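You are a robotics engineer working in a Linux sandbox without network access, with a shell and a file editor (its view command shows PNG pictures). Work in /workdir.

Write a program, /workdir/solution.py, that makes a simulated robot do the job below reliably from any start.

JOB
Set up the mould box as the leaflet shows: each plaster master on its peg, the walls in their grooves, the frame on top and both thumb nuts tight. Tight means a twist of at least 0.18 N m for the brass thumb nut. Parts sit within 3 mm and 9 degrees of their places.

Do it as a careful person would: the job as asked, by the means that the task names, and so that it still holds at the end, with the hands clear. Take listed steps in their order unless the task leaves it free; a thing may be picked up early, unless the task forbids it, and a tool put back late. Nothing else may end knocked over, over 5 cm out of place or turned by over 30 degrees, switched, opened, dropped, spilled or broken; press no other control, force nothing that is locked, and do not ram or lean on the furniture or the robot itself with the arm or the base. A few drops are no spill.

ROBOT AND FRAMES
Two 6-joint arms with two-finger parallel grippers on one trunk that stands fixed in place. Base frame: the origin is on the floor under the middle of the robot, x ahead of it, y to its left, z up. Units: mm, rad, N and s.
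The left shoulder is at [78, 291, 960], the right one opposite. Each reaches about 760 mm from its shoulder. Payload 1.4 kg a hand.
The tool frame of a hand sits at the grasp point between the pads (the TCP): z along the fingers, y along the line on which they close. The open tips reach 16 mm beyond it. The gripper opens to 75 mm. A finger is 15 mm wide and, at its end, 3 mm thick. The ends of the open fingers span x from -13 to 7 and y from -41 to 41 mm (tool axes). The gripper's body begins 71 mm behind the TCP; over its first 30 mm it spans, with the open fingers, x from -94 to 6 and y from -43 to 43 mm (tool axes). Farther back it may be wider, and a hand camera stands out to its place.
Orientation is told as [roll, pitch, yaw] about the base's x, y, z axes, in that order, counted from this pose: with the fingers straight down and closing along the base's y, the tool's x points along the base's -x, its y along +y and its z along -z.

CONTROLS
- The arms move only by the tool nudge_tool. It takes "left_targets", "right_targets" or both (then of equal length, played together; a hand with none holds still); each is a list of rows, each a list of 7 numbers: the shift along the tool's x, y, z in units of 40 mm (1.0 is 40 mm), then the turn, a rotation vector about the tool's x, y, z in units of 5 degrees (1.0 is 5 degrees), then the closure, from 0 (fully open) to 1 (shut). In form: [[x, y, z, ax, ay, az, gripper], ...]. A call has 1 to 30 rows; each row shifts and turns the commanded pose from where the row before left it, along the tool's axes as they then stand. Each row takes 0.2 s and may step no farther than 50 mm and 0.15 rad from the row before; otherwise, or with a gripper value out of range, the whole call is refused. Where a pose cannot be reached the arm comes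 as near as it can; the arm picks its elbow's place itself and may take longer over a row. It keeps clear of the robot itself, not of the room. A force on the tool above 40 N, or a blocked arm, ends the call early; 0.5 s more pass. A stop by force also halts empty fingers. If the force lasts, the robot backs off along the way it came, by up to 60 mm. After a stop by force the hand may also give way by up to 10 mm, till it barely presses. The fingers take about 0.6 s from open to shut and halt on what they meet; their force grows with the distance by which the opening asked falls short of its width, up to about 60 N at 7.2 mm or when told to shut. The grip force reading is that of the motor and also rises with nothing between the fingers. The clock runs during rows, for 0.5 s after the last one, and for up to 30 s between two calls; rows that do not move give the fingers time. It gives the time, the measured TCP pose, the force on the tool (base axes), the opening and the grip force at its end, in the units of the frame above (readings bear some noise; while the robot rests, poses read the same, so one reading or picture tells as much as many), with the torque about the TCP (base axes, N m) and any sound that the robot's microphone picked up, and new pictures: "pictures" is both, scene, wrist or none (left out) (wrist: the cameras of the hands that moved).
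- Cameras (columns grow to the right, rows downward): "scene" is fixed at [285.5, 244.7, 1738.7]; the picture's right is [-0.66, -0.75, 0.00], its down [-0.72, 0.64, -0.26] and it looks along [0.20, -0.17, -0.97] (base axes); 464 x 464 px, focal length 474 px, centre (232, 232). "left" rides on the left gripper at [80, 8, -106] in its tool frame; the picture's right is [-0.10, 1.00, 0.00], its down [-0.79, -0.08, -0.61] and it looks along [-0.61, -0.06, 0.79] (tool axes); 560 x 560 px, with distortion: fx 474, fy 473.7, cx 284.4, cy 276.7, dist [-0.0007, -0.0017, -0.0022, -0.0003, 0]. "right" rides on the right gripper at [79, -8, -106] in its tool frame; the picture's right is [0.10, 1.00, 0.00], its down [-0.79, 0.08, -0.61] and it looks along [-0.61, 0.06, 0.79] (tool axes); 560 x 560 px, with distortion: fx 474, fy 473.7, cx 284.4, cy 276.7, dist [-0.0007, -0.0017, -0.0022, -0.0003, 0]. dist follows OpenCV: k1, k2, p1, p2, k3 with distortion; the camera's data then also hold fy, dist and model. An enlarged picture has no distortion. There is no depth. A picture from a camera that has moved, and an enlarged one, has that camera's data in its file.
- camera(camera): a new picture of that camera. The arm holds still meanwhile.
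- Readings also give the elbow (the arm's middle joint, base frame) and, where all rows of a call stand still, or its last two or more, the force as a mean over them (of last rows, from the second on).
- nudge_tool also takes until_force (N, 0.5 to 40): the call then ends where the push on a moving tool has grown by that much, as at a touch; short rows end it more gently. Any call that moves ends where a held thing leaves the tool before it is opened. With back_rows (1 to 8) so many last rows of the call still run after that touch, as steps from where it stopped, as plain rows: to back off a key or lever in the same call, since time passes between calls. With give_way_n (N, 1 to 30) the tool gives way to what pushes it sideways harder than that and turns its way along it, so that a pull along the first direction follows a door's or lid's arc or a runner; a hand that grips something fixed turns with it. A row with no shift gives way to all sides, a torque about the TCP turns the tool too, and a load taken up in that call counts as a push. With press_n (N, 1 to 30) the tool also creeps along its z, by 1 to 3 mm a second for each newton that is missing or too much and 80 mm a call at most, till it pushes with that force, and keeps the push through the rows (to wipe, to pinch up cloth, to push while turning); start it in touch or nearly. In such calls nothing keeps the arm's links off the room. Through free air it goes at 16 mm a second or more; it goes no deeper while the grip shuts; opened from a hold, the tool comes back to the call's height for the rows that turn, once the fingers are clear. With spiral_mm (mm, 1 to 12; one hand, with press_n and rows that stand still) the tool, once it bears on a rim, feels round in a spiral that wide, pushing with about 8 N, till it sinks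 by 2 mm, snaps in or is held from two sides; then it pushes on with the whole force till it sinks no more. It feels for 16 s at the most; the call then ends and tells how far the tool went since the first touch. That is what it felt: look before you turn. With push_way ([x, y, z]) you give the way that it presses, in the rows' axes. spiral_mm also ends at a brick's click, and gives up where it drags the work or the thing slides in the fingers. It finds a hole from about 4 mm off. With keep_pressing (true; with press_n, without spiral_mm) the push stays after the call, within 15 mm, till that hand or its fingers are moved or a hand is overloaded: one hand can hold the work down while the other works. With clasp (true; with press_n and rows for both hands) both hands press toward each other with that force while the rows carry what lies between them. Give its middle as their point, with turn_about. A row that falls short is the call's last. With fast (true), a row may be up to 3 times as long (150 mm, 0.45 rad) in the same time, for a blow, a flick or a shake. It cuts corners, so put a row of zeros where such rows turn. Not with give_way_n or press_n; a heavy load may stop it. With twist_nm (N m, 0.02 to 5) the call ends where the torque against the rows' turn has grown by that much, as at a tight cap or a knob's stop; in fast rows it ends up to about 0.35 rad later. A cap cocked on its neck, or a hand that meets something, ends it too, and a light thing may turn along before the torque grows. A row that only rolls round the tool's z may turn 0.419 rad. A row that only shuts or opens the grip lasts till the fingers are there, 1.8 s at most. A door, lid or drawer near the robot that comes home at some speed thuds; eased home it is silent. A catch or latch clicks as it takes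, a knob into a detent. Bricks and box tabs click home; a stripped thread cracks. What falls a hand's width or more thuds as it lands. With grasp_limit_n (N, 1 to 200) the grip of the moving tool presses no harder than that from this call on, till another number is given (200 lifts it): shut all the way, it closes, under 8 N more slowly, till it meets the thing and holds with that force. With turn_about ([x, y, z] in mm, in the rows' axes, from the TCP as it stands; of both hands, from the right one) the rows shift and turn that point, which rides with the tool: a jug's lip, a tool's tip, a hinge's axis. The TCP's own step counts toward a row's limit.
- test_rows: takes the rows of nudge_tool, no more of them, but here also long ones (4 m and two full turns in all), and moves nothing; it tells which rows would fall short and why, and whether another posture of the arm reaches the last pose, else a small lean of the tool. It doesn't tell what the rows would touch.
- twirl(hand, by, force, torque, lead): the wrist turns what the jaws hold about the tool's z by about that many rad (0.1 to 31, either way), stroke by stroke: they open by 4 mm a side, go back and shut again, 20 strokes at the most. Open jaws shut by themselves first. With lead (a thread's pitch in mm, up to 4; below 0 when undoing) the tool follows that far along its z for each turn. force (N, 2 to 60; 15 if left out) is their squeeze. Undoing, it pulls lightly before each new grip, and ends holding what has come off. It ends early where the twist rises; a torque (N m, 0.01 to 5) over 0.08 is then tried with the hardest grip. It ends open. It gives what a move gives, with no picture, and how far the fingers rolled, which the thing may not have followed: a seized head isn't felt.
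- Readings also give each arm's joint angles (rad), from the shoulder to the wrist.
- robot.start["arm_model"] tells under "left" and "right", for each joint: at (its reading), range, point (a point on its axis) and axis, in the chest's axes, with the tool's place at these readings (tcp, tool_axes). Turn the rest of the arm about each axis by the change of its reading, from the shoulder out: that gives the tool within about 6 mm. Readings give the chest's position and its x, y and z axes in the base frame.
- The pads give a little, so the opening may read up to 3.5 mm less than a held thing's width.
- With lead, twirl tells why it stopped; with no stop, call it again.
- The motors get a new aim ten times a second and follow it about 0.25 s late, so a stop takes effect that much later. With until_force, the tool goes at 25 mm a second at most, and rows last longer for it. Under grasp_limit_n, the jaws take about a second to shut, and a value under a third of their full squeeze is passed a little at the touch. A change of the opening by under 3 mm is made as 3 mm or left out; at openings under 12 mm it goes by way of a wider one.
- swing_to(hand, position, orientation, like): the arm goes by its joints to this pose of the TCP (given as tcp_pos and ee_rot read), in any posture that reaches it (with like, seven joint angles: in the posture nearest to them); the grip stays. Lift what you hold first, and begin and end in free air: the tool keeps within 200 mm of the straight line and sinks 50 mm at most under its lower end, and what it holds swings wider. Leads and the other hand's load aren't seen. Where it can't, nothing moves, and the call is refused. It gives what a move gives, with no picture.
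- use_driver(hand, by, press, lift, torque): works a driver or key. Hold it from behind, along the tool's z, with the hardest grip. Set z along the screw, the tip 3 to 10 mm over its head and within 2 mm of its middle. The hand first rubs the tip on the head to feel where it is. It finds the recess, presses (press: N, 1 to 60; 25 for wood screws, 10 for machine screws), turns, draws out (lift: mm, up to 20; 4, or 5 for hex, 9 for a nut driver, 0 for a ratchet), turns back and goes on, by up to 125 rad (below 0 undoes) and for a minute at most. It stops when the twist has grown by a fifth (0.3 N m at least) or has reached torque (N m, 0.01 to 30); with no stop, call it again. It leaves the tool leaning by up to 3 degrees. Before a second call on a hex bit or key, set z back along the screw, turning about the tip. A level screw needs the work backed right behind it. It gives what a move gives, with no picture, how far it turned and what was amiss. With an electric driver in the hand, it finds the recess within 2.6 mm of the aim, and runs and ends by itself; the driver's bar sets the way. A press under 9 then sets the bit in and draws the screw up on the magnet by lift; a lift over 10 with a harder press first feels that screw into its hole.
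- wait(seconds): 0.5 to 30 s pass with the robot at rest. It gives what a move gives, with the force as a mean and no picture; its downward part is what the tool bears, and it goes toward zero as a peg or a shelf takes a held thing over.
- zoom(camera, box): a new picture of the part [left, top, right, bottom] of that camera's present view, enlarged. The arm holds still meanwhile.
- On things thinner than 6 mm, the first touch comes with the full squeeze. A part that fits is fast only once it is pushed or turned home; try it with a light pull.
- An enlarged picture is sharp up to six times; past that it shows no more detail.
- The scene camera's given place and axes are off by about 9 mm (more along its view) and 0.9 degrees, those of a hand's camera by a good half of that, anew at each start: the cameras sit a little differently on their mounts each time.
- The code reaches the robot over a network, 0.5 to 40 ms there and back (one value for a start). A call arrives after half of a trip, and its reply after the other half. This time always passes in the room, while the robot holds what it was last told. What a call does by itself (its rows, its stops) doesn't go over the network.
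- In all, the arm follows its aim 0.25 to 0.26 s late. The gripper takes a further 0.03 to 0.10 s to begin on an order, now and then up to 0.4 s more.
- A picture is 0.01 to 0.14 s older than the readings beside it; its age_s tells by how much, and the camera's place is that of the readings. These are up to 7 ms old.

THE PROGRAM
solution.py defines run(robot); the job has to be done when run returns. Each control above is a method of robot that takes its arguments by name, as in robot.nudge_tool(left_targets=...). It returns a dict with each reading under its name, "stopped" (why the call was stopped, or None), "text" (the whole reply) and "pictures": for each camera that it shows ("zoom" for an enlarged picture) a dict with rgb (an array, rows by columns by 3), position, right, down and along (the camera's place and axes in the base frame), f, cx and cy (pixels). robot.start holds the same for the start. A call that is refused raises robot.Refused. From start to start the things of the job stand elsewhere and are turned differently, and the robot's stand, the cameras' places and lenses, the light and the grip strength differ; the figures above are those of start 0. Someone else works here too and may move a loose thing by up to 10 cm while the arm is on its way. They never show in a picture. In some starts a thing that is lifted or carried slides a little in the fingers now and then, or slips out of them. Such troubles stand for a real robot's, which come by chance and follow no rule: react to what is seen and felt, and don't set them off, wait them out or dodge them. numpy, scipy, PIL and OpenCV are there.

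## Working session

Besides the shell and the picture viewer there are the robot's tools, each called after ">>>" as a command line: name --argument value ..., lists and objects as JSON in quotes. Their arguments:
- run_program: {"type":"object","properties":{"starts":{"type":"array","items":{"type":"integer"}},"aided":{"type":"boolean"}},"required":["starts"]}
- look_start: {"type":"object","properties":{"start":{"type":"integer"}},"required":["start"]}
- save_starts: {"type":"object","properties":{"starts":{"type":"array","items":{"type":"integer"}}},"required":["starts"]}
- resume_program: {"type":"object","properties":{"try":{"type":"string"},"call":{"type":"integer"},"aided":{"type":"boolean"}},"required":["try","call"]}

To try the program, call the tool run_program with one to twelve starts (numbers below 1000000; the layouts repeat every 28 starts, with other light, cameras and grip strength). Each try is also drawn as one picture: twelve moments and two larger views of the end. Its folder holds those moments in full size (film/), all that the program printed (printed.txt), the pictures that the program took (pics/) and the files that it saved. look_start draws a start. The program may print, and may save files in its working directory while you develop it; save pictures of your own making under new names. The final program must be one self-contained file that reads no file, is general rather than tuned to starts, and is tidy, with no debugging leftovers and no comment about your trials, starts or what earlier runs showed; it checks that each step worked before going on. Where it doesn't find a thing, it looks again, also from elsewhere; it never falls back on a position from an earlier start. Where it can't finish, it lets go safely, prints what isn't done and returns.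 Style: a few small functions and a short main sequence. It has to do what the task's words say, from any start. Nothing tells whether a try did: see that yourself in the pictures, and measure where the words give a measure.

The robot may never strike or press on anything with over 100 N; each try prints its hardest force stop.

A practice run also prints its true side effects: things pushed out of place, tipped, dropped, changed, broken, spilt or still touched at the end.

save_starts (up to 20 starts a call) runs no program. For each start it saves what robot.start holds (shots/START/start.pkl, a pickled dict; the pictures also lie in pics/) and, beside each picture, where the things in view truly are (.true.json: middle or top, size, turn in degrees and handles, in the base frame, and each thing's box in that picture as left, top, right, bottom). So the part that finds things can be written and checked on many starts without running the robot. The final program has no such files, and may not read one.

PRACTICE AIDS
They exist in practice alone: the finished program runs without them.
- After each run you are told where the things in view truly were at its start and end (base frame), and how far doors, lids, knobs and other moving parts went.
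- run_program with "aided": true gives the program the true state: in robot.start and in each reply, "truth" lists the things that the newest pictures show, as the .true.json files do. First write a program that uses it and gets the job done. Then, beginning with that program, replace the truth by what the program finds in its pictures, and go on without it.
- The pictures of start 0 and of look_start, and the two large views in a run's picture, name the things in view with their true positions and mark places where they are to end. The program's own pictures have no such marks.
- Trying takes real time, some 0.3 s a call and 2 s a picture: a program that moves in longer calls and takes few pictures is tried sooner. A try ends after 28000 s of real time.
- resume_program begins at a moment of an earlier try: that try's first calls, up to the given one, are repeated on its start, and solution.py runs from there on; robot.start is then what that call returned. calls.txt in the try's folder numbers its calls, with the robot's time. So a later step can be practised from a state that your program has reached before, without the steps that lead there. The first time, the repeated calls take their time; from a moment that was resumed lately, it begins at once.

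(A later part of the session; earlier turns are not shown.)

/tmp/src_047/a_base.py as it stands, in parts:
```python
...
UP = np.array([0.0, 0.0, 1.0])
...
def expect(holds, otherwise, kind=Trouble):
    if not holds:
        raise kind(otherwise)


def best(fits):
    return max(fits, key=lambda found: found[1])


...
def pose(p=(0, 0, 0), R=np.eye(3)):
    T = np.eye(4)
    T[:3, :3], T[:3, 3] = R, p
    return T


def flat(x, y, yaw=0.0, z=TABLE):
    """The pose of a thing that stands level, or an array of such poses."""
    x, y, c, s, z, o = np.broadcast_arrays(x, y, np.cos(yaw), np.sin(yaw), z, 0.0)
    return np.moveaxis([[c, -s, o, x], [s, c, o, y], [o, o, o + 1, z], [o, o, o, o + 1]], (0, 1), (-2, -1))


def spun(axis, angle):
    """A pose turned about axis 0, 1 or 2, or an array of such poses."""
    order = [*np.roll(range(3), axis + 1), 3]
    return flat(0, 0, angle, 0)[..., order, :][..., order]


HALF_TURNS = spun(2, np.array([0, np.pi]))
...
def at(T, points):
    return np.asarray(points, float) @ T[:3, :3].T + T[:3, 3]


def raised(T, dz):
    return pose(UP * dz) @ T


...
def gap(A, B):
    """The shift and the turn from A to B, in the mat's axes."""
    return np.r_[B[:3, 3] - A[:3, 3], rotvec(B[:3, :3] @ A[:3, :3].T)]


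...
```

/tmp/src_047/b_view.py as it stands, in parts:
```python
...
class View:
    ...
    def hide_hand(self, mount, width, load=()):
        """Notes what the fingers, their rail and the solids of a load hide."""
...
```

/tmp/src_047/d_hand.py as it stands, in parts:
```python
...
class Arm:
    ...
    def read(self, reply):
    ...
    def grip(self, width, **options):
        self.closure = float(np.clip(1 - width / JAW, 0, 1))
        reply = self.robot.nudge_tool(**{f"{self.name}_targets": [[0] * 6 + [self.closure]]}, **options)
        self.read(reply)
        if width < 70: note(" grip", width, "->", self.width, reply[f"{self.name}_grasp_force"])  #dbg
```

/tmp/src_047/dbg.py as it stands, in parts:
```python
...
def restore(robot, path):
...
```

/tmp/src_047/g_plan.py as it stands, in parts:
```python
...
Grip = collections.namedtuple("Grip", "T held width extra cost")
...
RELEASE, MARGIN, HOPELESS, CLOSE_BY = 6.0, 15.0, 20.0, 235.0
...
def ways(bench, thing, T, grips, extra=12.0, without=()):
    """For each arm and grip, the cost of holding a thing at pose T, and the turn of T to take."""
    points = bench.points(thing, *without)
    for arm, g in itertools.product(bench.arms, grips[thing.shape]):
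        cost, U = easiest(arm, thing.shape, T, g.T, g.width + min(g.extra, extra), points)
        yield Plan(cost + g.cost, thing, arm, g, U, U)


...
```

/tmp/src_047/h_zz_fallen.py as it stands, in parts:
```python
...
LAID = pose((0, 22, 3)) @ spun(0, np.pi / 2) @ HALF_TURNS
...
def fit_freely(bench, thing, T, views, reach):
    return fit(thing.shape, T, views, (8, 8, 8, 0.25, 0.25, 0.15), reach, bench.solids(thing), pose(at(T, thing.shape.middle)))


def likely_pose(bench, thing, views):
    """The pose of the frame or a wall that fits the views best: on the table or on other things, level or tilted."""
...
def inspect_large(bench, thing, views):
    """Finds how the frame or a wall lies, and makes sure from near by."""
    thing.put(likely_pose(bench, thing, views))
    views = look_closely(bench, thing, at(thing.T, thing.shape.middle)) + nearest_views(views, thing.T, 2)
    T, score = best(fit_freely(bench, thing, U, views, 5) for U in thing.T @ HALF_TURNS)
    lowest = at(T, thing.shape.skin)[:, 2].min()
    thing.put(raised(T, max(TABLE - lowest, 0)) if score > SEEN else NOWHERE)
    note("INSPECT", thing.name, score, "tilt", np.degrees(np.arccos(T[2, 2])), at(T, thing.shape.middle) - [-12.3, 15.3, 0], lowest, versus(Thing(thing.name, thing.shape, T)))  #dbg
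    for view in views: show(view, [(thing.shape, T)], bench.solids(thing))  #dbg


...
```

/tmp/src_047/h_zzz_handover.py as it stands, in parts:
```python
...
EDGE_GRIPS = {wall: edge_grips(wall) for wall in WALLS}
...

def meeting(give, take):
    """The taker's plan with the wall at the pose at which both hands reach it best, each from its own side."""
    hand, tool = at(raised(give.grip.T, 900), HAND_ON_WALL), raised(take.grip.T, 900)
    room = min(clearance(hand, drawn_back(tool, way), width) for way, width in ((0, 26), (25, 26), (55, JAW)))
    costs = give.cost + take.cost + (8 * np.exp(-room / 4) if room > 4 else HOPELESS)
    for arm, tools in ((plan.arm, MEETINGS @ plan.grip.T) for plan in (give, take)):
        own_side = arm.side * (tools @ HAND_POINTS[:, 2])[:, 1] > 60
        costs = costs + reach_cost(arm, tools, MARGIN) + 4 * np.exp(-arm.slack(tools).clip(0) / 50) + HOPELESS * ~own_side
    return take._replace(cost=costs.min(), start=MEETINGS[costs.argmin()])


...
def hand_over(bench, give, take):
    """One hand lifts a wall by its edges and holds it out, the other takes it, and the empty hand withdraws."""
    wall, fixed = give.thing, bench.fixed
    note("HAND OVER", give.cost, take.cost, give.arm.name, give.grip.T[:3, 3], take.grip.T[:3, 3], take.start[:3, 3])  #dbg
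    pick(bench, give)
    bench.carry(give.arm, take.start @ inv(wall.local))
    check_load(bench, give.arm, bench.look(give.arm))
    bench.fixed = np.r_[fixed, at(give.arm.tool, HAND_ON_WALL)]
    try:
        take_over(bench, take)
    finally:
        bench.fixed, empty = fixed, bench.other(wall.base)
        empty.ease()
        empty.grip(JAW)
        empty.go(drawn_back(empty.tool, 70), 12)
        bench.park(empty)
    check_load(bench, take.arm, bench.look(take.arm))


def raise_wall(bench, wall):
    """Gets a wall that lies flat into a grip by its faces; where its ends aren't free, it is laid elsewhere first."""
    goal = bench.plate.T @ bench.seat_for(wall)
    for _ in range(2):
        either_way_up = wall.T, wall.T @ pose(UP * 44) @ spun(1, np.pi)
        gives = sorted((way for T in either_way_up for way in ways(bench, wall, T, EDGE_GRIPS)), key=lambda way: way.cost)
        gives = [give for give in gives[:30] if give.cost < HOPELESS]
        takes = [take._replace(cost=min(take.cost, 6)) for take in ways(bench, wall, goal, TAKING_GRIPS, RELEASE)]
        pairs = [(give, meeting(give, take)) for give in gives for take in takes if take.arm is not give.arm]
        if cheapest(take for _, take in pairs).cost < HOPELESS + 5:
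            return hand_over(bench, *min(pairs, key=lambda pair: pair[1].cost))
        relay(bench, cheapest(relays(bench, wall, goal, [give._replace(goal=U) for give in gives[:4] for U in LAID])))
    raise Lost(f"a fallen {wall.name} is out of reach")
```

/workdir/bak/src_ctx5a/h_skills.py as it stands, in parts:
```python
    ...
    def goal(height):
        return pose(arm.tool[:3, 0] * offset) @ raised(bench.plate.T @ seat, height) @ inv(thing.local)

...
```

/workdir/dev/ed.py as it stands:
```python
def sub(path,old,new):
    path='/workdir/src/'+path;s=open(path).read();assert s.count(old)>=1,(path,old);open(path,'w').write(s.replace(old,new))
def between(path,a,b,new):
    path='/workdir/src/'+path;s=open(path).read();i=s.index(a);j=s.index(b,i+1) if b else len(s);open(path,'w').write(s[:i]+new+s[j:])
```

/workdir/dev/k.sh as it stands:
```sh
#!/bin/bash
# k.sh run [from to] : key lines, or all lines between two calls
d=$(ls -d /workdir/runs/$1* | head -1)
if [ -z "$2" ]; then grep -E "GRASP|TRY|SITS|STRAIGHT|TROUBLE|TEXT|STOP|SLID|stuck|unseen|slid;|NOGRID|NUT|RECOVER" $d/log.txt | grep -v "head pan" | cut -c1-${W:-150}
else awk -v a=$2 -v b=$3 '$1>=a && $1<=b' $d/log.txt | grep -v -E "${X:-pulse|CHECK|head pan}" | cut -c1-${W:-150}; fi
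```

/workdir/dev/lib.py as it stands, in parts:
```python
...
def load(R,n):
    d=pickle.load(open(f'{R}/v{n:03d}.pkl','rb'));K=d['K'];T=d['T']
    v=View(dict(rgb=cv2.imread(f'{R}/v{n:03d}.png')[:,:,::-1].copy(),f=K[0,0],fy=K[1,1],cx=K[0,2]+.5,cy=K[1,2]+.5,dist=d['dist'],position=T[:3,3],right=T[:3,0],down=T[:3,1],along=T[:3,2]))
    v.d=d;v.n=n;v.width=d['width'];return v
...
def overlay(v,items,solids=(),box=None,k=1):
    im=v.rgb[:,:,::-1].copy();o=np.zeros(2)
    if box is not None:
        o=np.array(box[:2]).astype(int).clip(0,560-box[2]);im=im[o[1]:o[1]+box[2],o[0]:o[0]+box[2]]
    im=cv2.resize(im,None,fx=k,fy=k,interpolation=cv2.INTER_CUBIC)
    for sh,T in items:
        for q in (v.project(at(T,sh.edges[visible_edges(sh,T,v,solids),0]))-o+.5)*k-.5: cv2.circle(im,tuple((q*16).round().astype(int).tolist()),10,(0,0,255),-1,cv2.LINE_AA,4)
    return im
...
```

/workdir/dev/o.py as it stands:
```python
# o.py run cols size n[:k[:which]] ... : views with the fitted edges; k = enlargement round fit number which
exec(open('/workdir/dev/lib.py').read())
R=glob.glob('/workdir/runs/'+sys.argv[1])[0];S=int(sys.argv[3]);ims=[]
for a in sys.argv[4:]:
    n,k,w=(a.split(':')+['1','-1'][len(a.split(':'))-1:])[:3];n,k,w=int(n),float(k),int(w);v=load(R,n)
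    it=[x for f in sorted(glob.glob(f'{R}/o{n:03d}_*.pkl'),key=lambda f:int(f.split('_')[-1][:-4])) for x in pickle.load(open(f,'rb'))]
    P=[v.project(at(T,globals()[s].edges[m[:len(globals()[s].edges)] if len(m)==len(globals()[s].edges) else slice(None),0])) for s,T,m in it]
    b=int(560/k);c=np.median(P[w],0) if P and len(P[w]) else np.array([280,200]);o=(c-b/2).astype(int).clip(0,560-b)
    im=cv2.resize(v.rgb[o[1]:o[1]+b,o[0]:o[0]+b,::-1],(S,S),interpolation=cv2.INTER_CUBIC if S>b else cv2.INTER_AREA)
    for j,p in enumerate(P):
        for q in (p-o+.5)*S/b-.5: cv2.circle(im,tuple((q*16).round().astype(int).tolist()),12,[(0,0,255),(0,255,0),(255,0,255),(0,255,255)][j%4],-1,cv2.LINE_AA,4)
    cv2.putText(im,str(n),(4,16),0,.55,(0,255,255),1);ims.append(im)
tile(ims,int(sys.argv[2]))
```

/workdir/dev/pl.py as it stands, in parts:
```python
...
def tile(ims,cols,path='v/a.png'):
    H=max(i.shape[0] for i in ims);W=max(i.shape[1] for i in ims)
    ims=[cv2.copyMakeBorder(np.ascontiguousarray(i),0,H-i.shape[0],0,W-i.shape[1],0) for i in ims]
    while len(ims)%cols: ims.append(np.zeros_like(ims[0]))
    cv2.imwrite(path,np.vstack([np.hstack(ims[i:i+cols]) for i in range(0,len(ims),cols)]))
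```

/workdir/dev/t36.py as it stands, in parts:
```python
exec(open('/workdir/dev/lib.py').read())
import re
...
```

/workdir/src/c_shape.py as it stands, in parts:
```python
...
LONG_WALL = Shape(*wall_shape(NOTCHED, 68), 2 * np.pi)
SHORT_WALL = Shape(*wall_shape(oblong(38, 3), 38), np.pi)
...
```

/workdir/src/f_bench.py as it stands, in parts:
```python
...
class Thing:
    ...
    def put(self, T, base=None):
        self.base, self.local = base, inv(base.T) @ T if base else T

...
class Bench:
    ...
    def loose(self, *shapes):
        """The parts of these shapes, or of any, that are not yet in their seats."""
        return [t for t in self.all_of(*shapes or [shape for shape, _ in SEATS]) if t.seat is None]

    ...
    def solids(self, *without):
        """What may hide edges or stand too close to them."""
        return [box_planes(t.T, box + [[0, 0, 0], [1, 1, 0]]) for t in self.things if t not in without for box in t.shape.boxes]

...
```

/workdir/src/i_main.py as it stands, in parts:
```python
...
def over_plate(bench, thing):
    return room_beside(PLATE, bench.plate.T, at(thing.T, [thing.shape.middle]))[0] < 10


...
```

```bash
cd /workdir && cat > /tmp/p1.py <<'EOF'
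exec(open('/workdir/dev/ed.py').read())
between('h_zzz_handover.py','def meeting','def meeting(','') if False else None
sub('h_zzz_handover.py','''def meeting(give, take):''','''def edge_ways(bench, wall):
    """The ways to take a lying wall by its edges: square to it or, where it leans, with level fingers."""
    for T in (wall.T, wall.T @ pose(UP * 44) @ spun(1, np.pi)):
        lean = np.arctan(T[2, 2] / T[2, 1])
        level = inv(T) @ raised(T @ pose(UP * 22) @ spun(0, lean) @ pose(-UP * 22), -22 * abs(np.sin(lean)))
        width = 44 * np.cos(lean) + 6 * abs(np.sin(lean))
        askew = [Grip(level @ g.T, level @ g.T, width, g.extra, g.cost + 4) for g in EDGE_GRIPS[wall.shape] if abs(lean) > 0.1]
        yield from ways(bench, wall, T, {wall.shape: EDGE_GRIPS[wall.shape] + askew})


def meeting(give, take):''')
between('h_zzz_handover.py','        either_way_up =','        takes =','''        gives = sorted((way for way in edge_ways(bench, wall) if way.cost < HOPELESS), key=lambda way: way.cost)[:30]
''')
EOF
python3 /tmp/p1.py; cat > dev/t37.py <<'EOF'
exec(open('/workdir/dev/lib.py').read())
def hand_over(b,g,t): print('  HAND OVER',round(g.cost,1),round(t.cost,1),g.arm.name,'width',g.grip.width,g.grip.T[:3,3],(g.start@g.grip.T)[2])
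def relay(b,p):
    print('  relay',p.cost,p.arm and p.goal[:3,3]);expect(p.arm,'no');p.thing.put(p.goal)
for s,ck in ((78,637),(80,417),(83,438),(76,447)):
    b=restore(None,f'/workdir/runs/046_start{s}/ck_{ck}.pkl')
    for wall in filter(lies,b.loose()):
        print(s,wall.name,at(wall.T,wall.shape.middle).round(),wall.T[2,:3].round(2));t0=time.time()
        print(' gives',sorted(round(float(g.cost),1) for g in edge_ways(b,wall))[:6])
        try: raise_wall(b,wall)
        except Trouble as e: print(e)
        print(time.time()-t0)
R='/workdir/runs/046_start84';b=restore(None,R+'/ck_428.pkl');w=[t for t in b.loose() if not t.found][0]
vs=[load(R,n) for n in range(114,118)]
for v in vs: v.hide_hand(getattr(b,v.d['name']).mount,v.width)
ims=[]
for U in LAID:
  for V in (np.eye(4),pose(UP*44)@spun(1,np.pi)):
    T=flat(450-12.3,227+15.3,np.radians(-9))@U@V;w.put(T)
    T2,s=fit_freely(b,w,T,vs,5);print(gap(T,T2),s,[round(fit_freely(b,w,T,[v],3)[1],2) for v in vs])
    if len(ims)<4: ims+=[overlay(v,[(w.shape,T)],b.solids(w),k=.75) for v in vs]
tile(ims,4)
EOF
python3 dev/t37.py
```

```text
78 short wall [524. 248. 751.] [-0.   -0.92 -0.39]
 gives [4.7, 4.7, 5.7, 5.7, 5.9, 5.9]
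  HAND OVER 4.7 15.6 left width 42.90160283093826 [-29.96  -4.89  19.95] [ -0.    0.   -1.  756.9]
12.093696355819702
80 long wall [479. 231. 767.] [-0.19  0.82 -0.55]
 gives [5.6, 5.6, 6.0, 6.0, 6.3, 6.3]
  HAND OVER 6.3 13.4 left width 39.84881701490253 [58.47  2.32 20.44] [ -0.21   0.    -0.98 759.04]
7.505808353424072
83 long wall [565. 306. 753.] [ 0.   -0.89 -0.47]
 gives [24.7, 24.7, 25.3, 25.3, 26.1, 26.1]
  relay inf None
no
4.880582332611084
76 long wall [380. 138. 770.] [-0.   -0.76  0.65]
 gives [3.6, 3.6, 3.9, 3.9, 4.1, 4.1]
  HAND OVER 4.1 7.2 left width 44 [-56.18 -14.87  22.  ] [ -0.3   -0.65  -0.7  781.66]
6.235660076141357
[ 0.91 -0.18  0.43  0.01 -0.    0.  ] 0.8967079832920427 [0.84, 0.93, 0.98, 0.93]
[ 1.03 -0.22  0.16  0.01 -0.    0.  ] 0.7629536118669986 [0.69, 0.66, 0.96, 0.93]
[ 0.91 -0.19  0.43  0.01 -0.    0.  ] 0.904546347878833 [0.86, 0.94, 0.98, 0.92]
[ 1.03 -0.19  0.19  0.01 -0.    0.  ] 0.7629449034616924 [0.63, 0.64, 0.98, 0.98]
```

View /workdir/v/a.png

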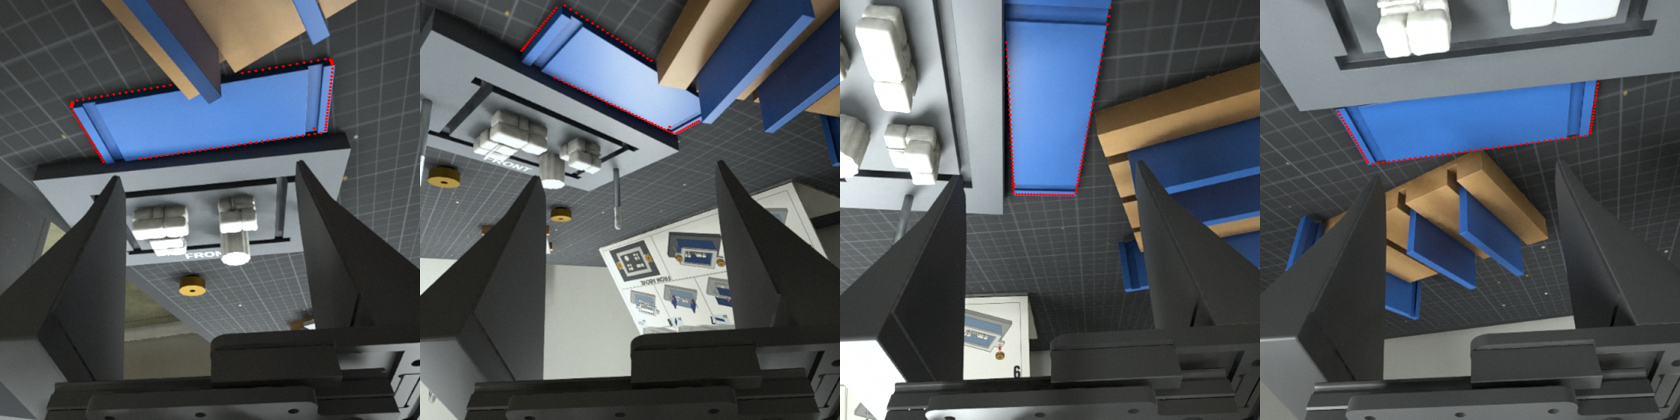

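```bash
cd /workdir && cat > /tmp/p1.py <<'EOF'
exec(open('/workdir/dev/ed.py').read())
sub('h_zz_fallen.py','''    T, score = best(fit_freely(bench, thing, U, views, 5) for U in thing.T @ HALF_TURNS)
''','''    guesses = thing.T, likely_pose(bench, thing, views)
    T, score = best(fit_freely(bench, thing, U, views, 5) for guess in guesses for U in guess @ HALF_TURNS)
''')
sub('i_main.py','at(thing.T, [thing.shape.middle]))[0] < 10','at(thing.T, thing.shape.skin)).min() < -2')
EOF
python3 /tmp/p1.py; cat > dev/t38.py <<'EOF'
exec(open('/workdir/dev/lib.py').read())
for s,ck,n0,k in ((84,428,114,LONG_WALL),(76,629,None,SHORT_WALL),(76,703,None,SHORT_WALL)):
    R=f'/workdir/runs/046_start{s}';b=restore(None,R+f'/ck_{ck}.pkl');w=[t for t in b.loose(k) if t.base is None][0]
    L=open(R+'/log.txt').read().split('\n');j=[i for i,l in enumerate(L) if l.startswith(f'{ck} INSPECT')][0]
    n=[int(l.split()[2]) for l in L[:j] if ' VIEW' in l][-1]
    vs=[load(R,m) for m in range(n-3,n+1)]
    for v in vs: v.hide_hand(getattr(b,v.d['name']).mount,v.width)
    FITS=[];t0=time.time();T=likely_pose(b,w,vs);print(s,time.time()-t0)
    for T,sc in FITS[:4]: print('  ',(at(T,w.shape.middle)-[-12.3,15.3,0]).round(),T[2,:3].round(2),round(sc,2),round(fit_freely(b,w,T,vs,5)[1],2))
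EOF
python3 dev/t38.py; grep -E "DROP|INSPECT|TROUBLE|GRASP|put at" runs/046_start73/log.txt | cut -c1-170 | sed -n '/DROP double/,$p' | head -40
```

```text
84 15.031629800796509
   [451. 227. 743.] [-0.    1.    0.01] 0.76 0.76
   [451. 227. 743.] [-0.    1.    0.01] 0.76 0.76
   [451. 227. 743.] [0.   1.   0.01] 0.76 0.76
   [450. 227. 746.] [-0.    0.99  0.14] 0.47 0.47
76 10.066242694854736
   [406.  41. 774.] [-0.18  0.98  0.  ] 0.48 0.69
   [404.  41. 775.] [-0.2   0.98  0.01] 0.35 0.7
   [406.  38. 764.] [-0.17  0.8   0.57] 0.34 0.49
   [424.  31. 740.] [ 0.04  0.78 -0.63] 0.32 0.62
76 7.3898420333862305
   [460.  47. 780.] [-0.13  0.77 -0.63] 0.29 0.4
   [356.  28. 769.] [-0.    0.04  1.  ] 0.23 0.43
   [459.  47. 776.] [-0.16  0.98 -0.1 ] 0.23 0.38
   [458.  49. 777.] [-0.12  0.99 -0.12] 0.22 0.37
504 DROP double step (345,-2,809) [([266.0, 52.0, 748.0], 139, -143.0)]
504 TROUBLE dropped on purpose
583 INSPECT double step (256,60,748) 1.0 tilt 138.56 (264.7,50.8,748.7) T[-1.3,-1.2,0.7 y-179 t139]
600 INSPECT double step (252.4,66.1,748.7) 0.98 tilt 138.67 (264.7,50.7,748.7) T[-1.3,-1.3,0.7 y-180 t139]
600 GRASP double step left cost 6.32 at (256.7,60.2) lean 2.27 to (280,329)
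618   put at height 0.28 tilt 89.98
633 INSPECT double step (284.6,337,752.5) 0.93 tilt 88.19 (297.1,322.3,752.1) T[-0.9,-0.7,-0.9 y-89 t90]
633 GRASP double step left cost 5.74 at (284.4,348.6) lean 0.87 to (295.1,357.6)
650   put at height -2.51 tilt 9.75
665 INSPECT double step (294.3,354.2,753) 1.04 tilt 139.13 (309.1,334.4,748.5) T[-0.9,-1.6,0.5 y179 t139]
665 GRASP double step left cost 3.86 at (300.5,343.5) lean 1.75 to (299.8,345.7)
685   put at height 0.64 tilt 89.99
701 INSPECT double step (293.2,355.3,752.5) 0.91 tilt 85.08 (305.6,339.2,752) T[-0.4,-1.8,-1.0 y-177 t90]
701 GRASP double step left cost 8.71 at (289.4,364.8) lean 1.05 to (294.7,375.5)
718   put at height -1.93 tilt 19.93
733 INSPECT double step (293,370.6,754.6) 1.06 tilt 139.44 (306.1,353.3,748.6) T[-0.9,-0.7,0.6 y179 t139]
733 GRASP double step left cost 3.62 at (296.4,361.9) lean 1.75 to (299.8,361.7)
752   put at height 0.25 tilt 89.99
768 INSPECT double step (293.6,371.8,752.5) 0.91 tilt 83.96 (306,355.3,752.1) T[-1.0,-1.7,-0.9 y-177 t90]
768 GRASP double step left cost 7.33 at (289.7,380.8) lean 1.05 to (294.7,359.5)
788   put at height -2.55 tilt 20.48
803 INSPECT double step (297.2,357.7,754.6) 1.04 tilt 139.35 (311,340.1,748.5) T[-1.0,-0.9,0.5 y179 t139]
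803 TROUBLE the double step will not stand upright
878 INSPECT double step (298,350,748) 1.04 tilt 139.19 (310.9,340.1,748.6) T[-1.1,-0.9,0.6 y179 t139]
891 INSPECT double step (298.6,355.4,748.6) 1.04 tilt 139.55 (311,340.1,748.6) T[-1.0,-0.9,0.6 y179 t139]
891 GRASP double step left cost 3.67 at (301.8,348.9) lean 1.75 to (299.8,345.7)
912   put at height 0.36 tilt 90.04
928 INSPECT double step (292.8,356.3,752.5) 0.92 tilt 84.79 (305.6,339.8,752.1) T[-0.4,-1.2,-0.9 y180 t90]
928 GRASP double step left cost 8.3 at (289.5,365.3) lean 1.05 to (294.7,375.5)
945   put at height -1.78 tilt 20.31
961 INSPECT double step (297.8,374.4,754.6) 1.06 tilt 139.71 (311.1,356.8,748.7) T[-0.9,-1.2,0.7 y178 t139]
961 GRASP double step left cost 3.62 at (301.5,365.5) lean 1.75 to (299.8,361.7)
981   put at height -0.07 tilt 90.04
997 INSPECT double step (291.2,370.4,752.5) 0.92 tilt 85.31 (303.6,354.2,752.1) T[-0.4,-1.8,-0.9 y178 t90]
997 GRASP double step left cost 7.35 at (287.7,379.9) lean 1.05 to (294.7,359.5)
1014   put at height -1.85 tilt 20.37
1029 INSPECT double step (295,357.1,754.6) 1.05 tilt 139.71 (308.9,338.2,748.6) T[-1.1,-0.8,0.6 y179 t139]
1029 GRASP double step left cost 3.68 at (299.3,346.9) lean 1.75 to (299.8,345.7)
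1052   put at height 0.68 tilt 89.83
1068 INSPECT double step (294.4,356.9,752.5) 0.92 tilt 85.06 (307.1,340.5,752.1) T[-0.9,-1.5,-0.9 y180 t90]
```

```bash
cd /workdir && W=170 dev/k.sh 046_start73 633 653 | grep -v " go "; python3 dev/o.py 046_start73 4 400 $(awk '$1>=625 && $1<=666 && /VIEW/ {printf "%s:2.5 ", $3}' runs/046_start73/log.txt)
```

```text
633  VIEW 171  (1.4,-1.4,0.3)
633   spots [(298.0, 319.0, 755.0, 0.65), (300.0, 345.0, 748.0, 0.18), (322.0, 329.0, 748.0, 0.03)]
633 INSPECT double step (284.6,337,752.5) 0.93 tilt 88.19 (297.1,322.3,752.1) T[-0.9,-0.7,-0.9 y-89 t90]
633 GRASP double step left cost 5.74 at (284.4,348.6) lean 0.87 to (295.1,357.6)
635 left carry (285,332,816) h 815.56 room 23.62 miss (0.1,0.4,0.4)
636  VIEW 172  (1.6,1.3,-0.4)
636  sight double step (0.4,-0.5,0) (0,0,0.4) s 0.68 T[-0.4,-1.2,-0.9 y-88 t90]
638  VIEW 173  (-0.2,0.1,0.4)
638  sight double step (-0.2,0.2,0) (0,0,-0.6) s 0.62 T[-0.8,-0.9,-0.9 y-89 t90]
641  grip 0 -> 24.8 26.5
641   grasp miss (0.5,-1.3,-0.5) (0.1,0.4,0.4)
642  VIEW 174  (0.2,-0.2,-0.3)
642  sight double step (0.1,-0.1,0.4) (-1,0,0) s 0.62 T[-1.2,-2.2,-0.3 y-90 t90]
644  VIEW 175  (-0.1,-0.6,-0.1)
644  load double step (0,0,0) (0,0,0) ncc 0.96 0.96 T[-1.3,-2.0,0.2 y-90 t90]
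646 left carry (293,361,786) h 782.37 room 25.0 miss (0,-0.5,0.7)
647  VIEW 176  (-1.9,-0.9,0)
647  load double step (0,0,0) (0,0,0) ncc 0.39 0.39 T[-0.7,-1.7,1.2 y-89 t167]
649  VIEW 177  (0,-0.5,-0.1)
649  load SLID double step (0,0,-9) (0,0,0) ncc 0.31 0.23 T[-0.6,-2.2,-8.0 y-89 t168]
650   put at height -2.51 tilt 9.75
652  grip 41.3 -> 41.9 0.0
```

View /workdir/v/a.png

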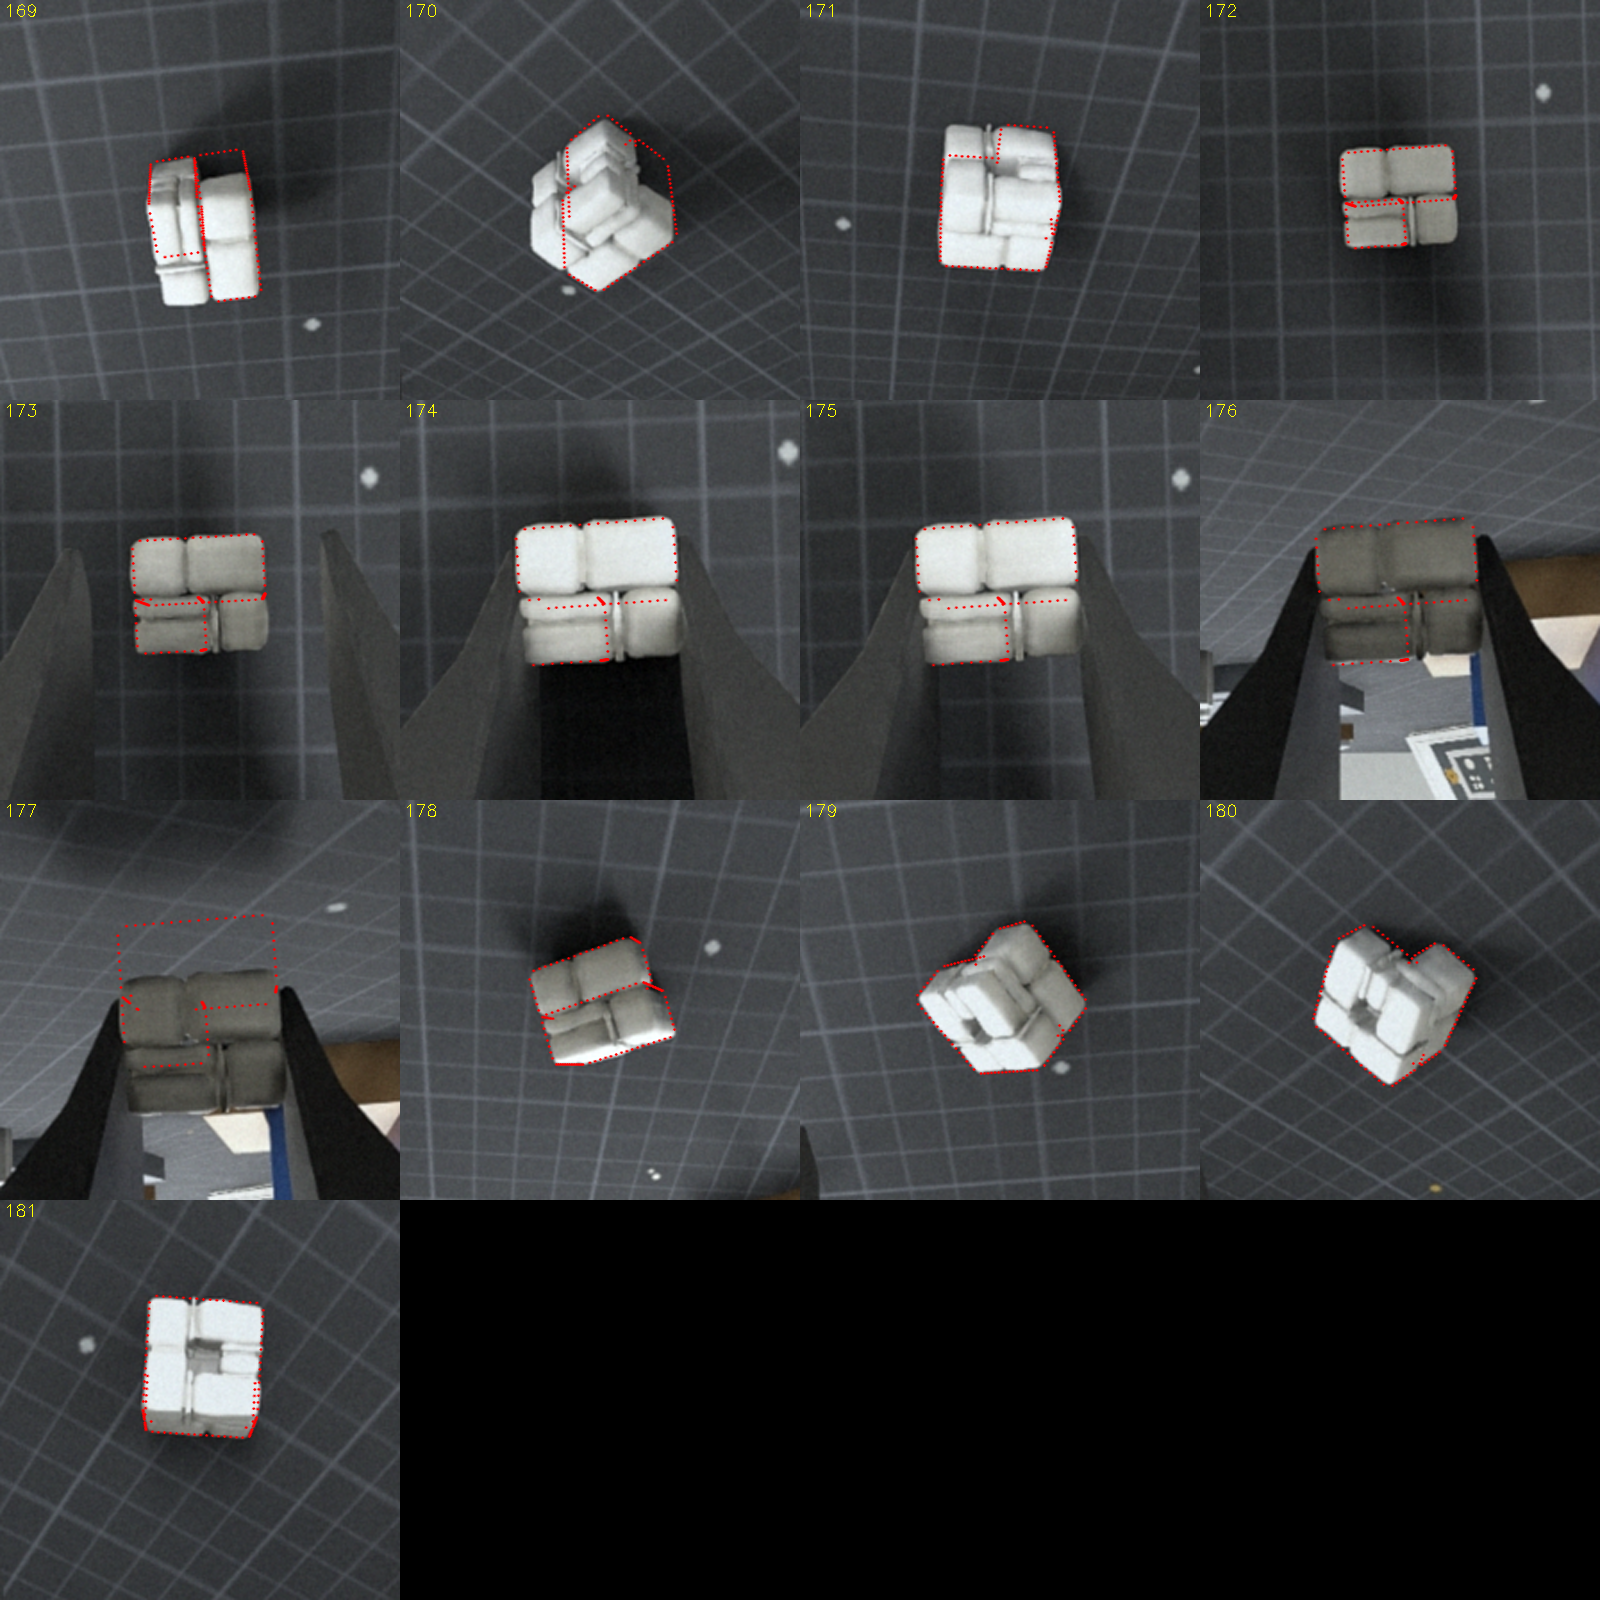

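```bash
cd /workdir; ls; wc -l src/*.py; cat dev/build.sh; cat dev/e15.py
```

```text
bak
data
dev
pics
runs
shots
solution.py
src
start0
v
   127 src/a_base.py
   184 src/b_view.py
   290 src/c_shape.py
   256 src/d_hand.py
    68 src/dbg.py
   131 src/e_find.py
   252 src/f_bench.py
   221 src/g_plan.py
   344 src/h_skills.py
    92 src/h_znuts.py
   217 src/h_zz_fallen.py
    85 src/h_zzz_handover.py
   186 src/i_main.py
  2453 total
#!/bin/bash
# build.sh [experiment file] : dev build with logging;  build.sh final : the clean program
cd /workdir
if [ "$1" = final ]; then cat src/[a-z]_*.py | grep -v '#dbg$' > solution.py
else cat src/[a-z]_*.py src/dbg.py $1 > solution.py; fi
python3 -m py_compile solution.py && rm -rf __pycache__
MOST_TROUBLES, MOST_REPEATS = 5, 3
```

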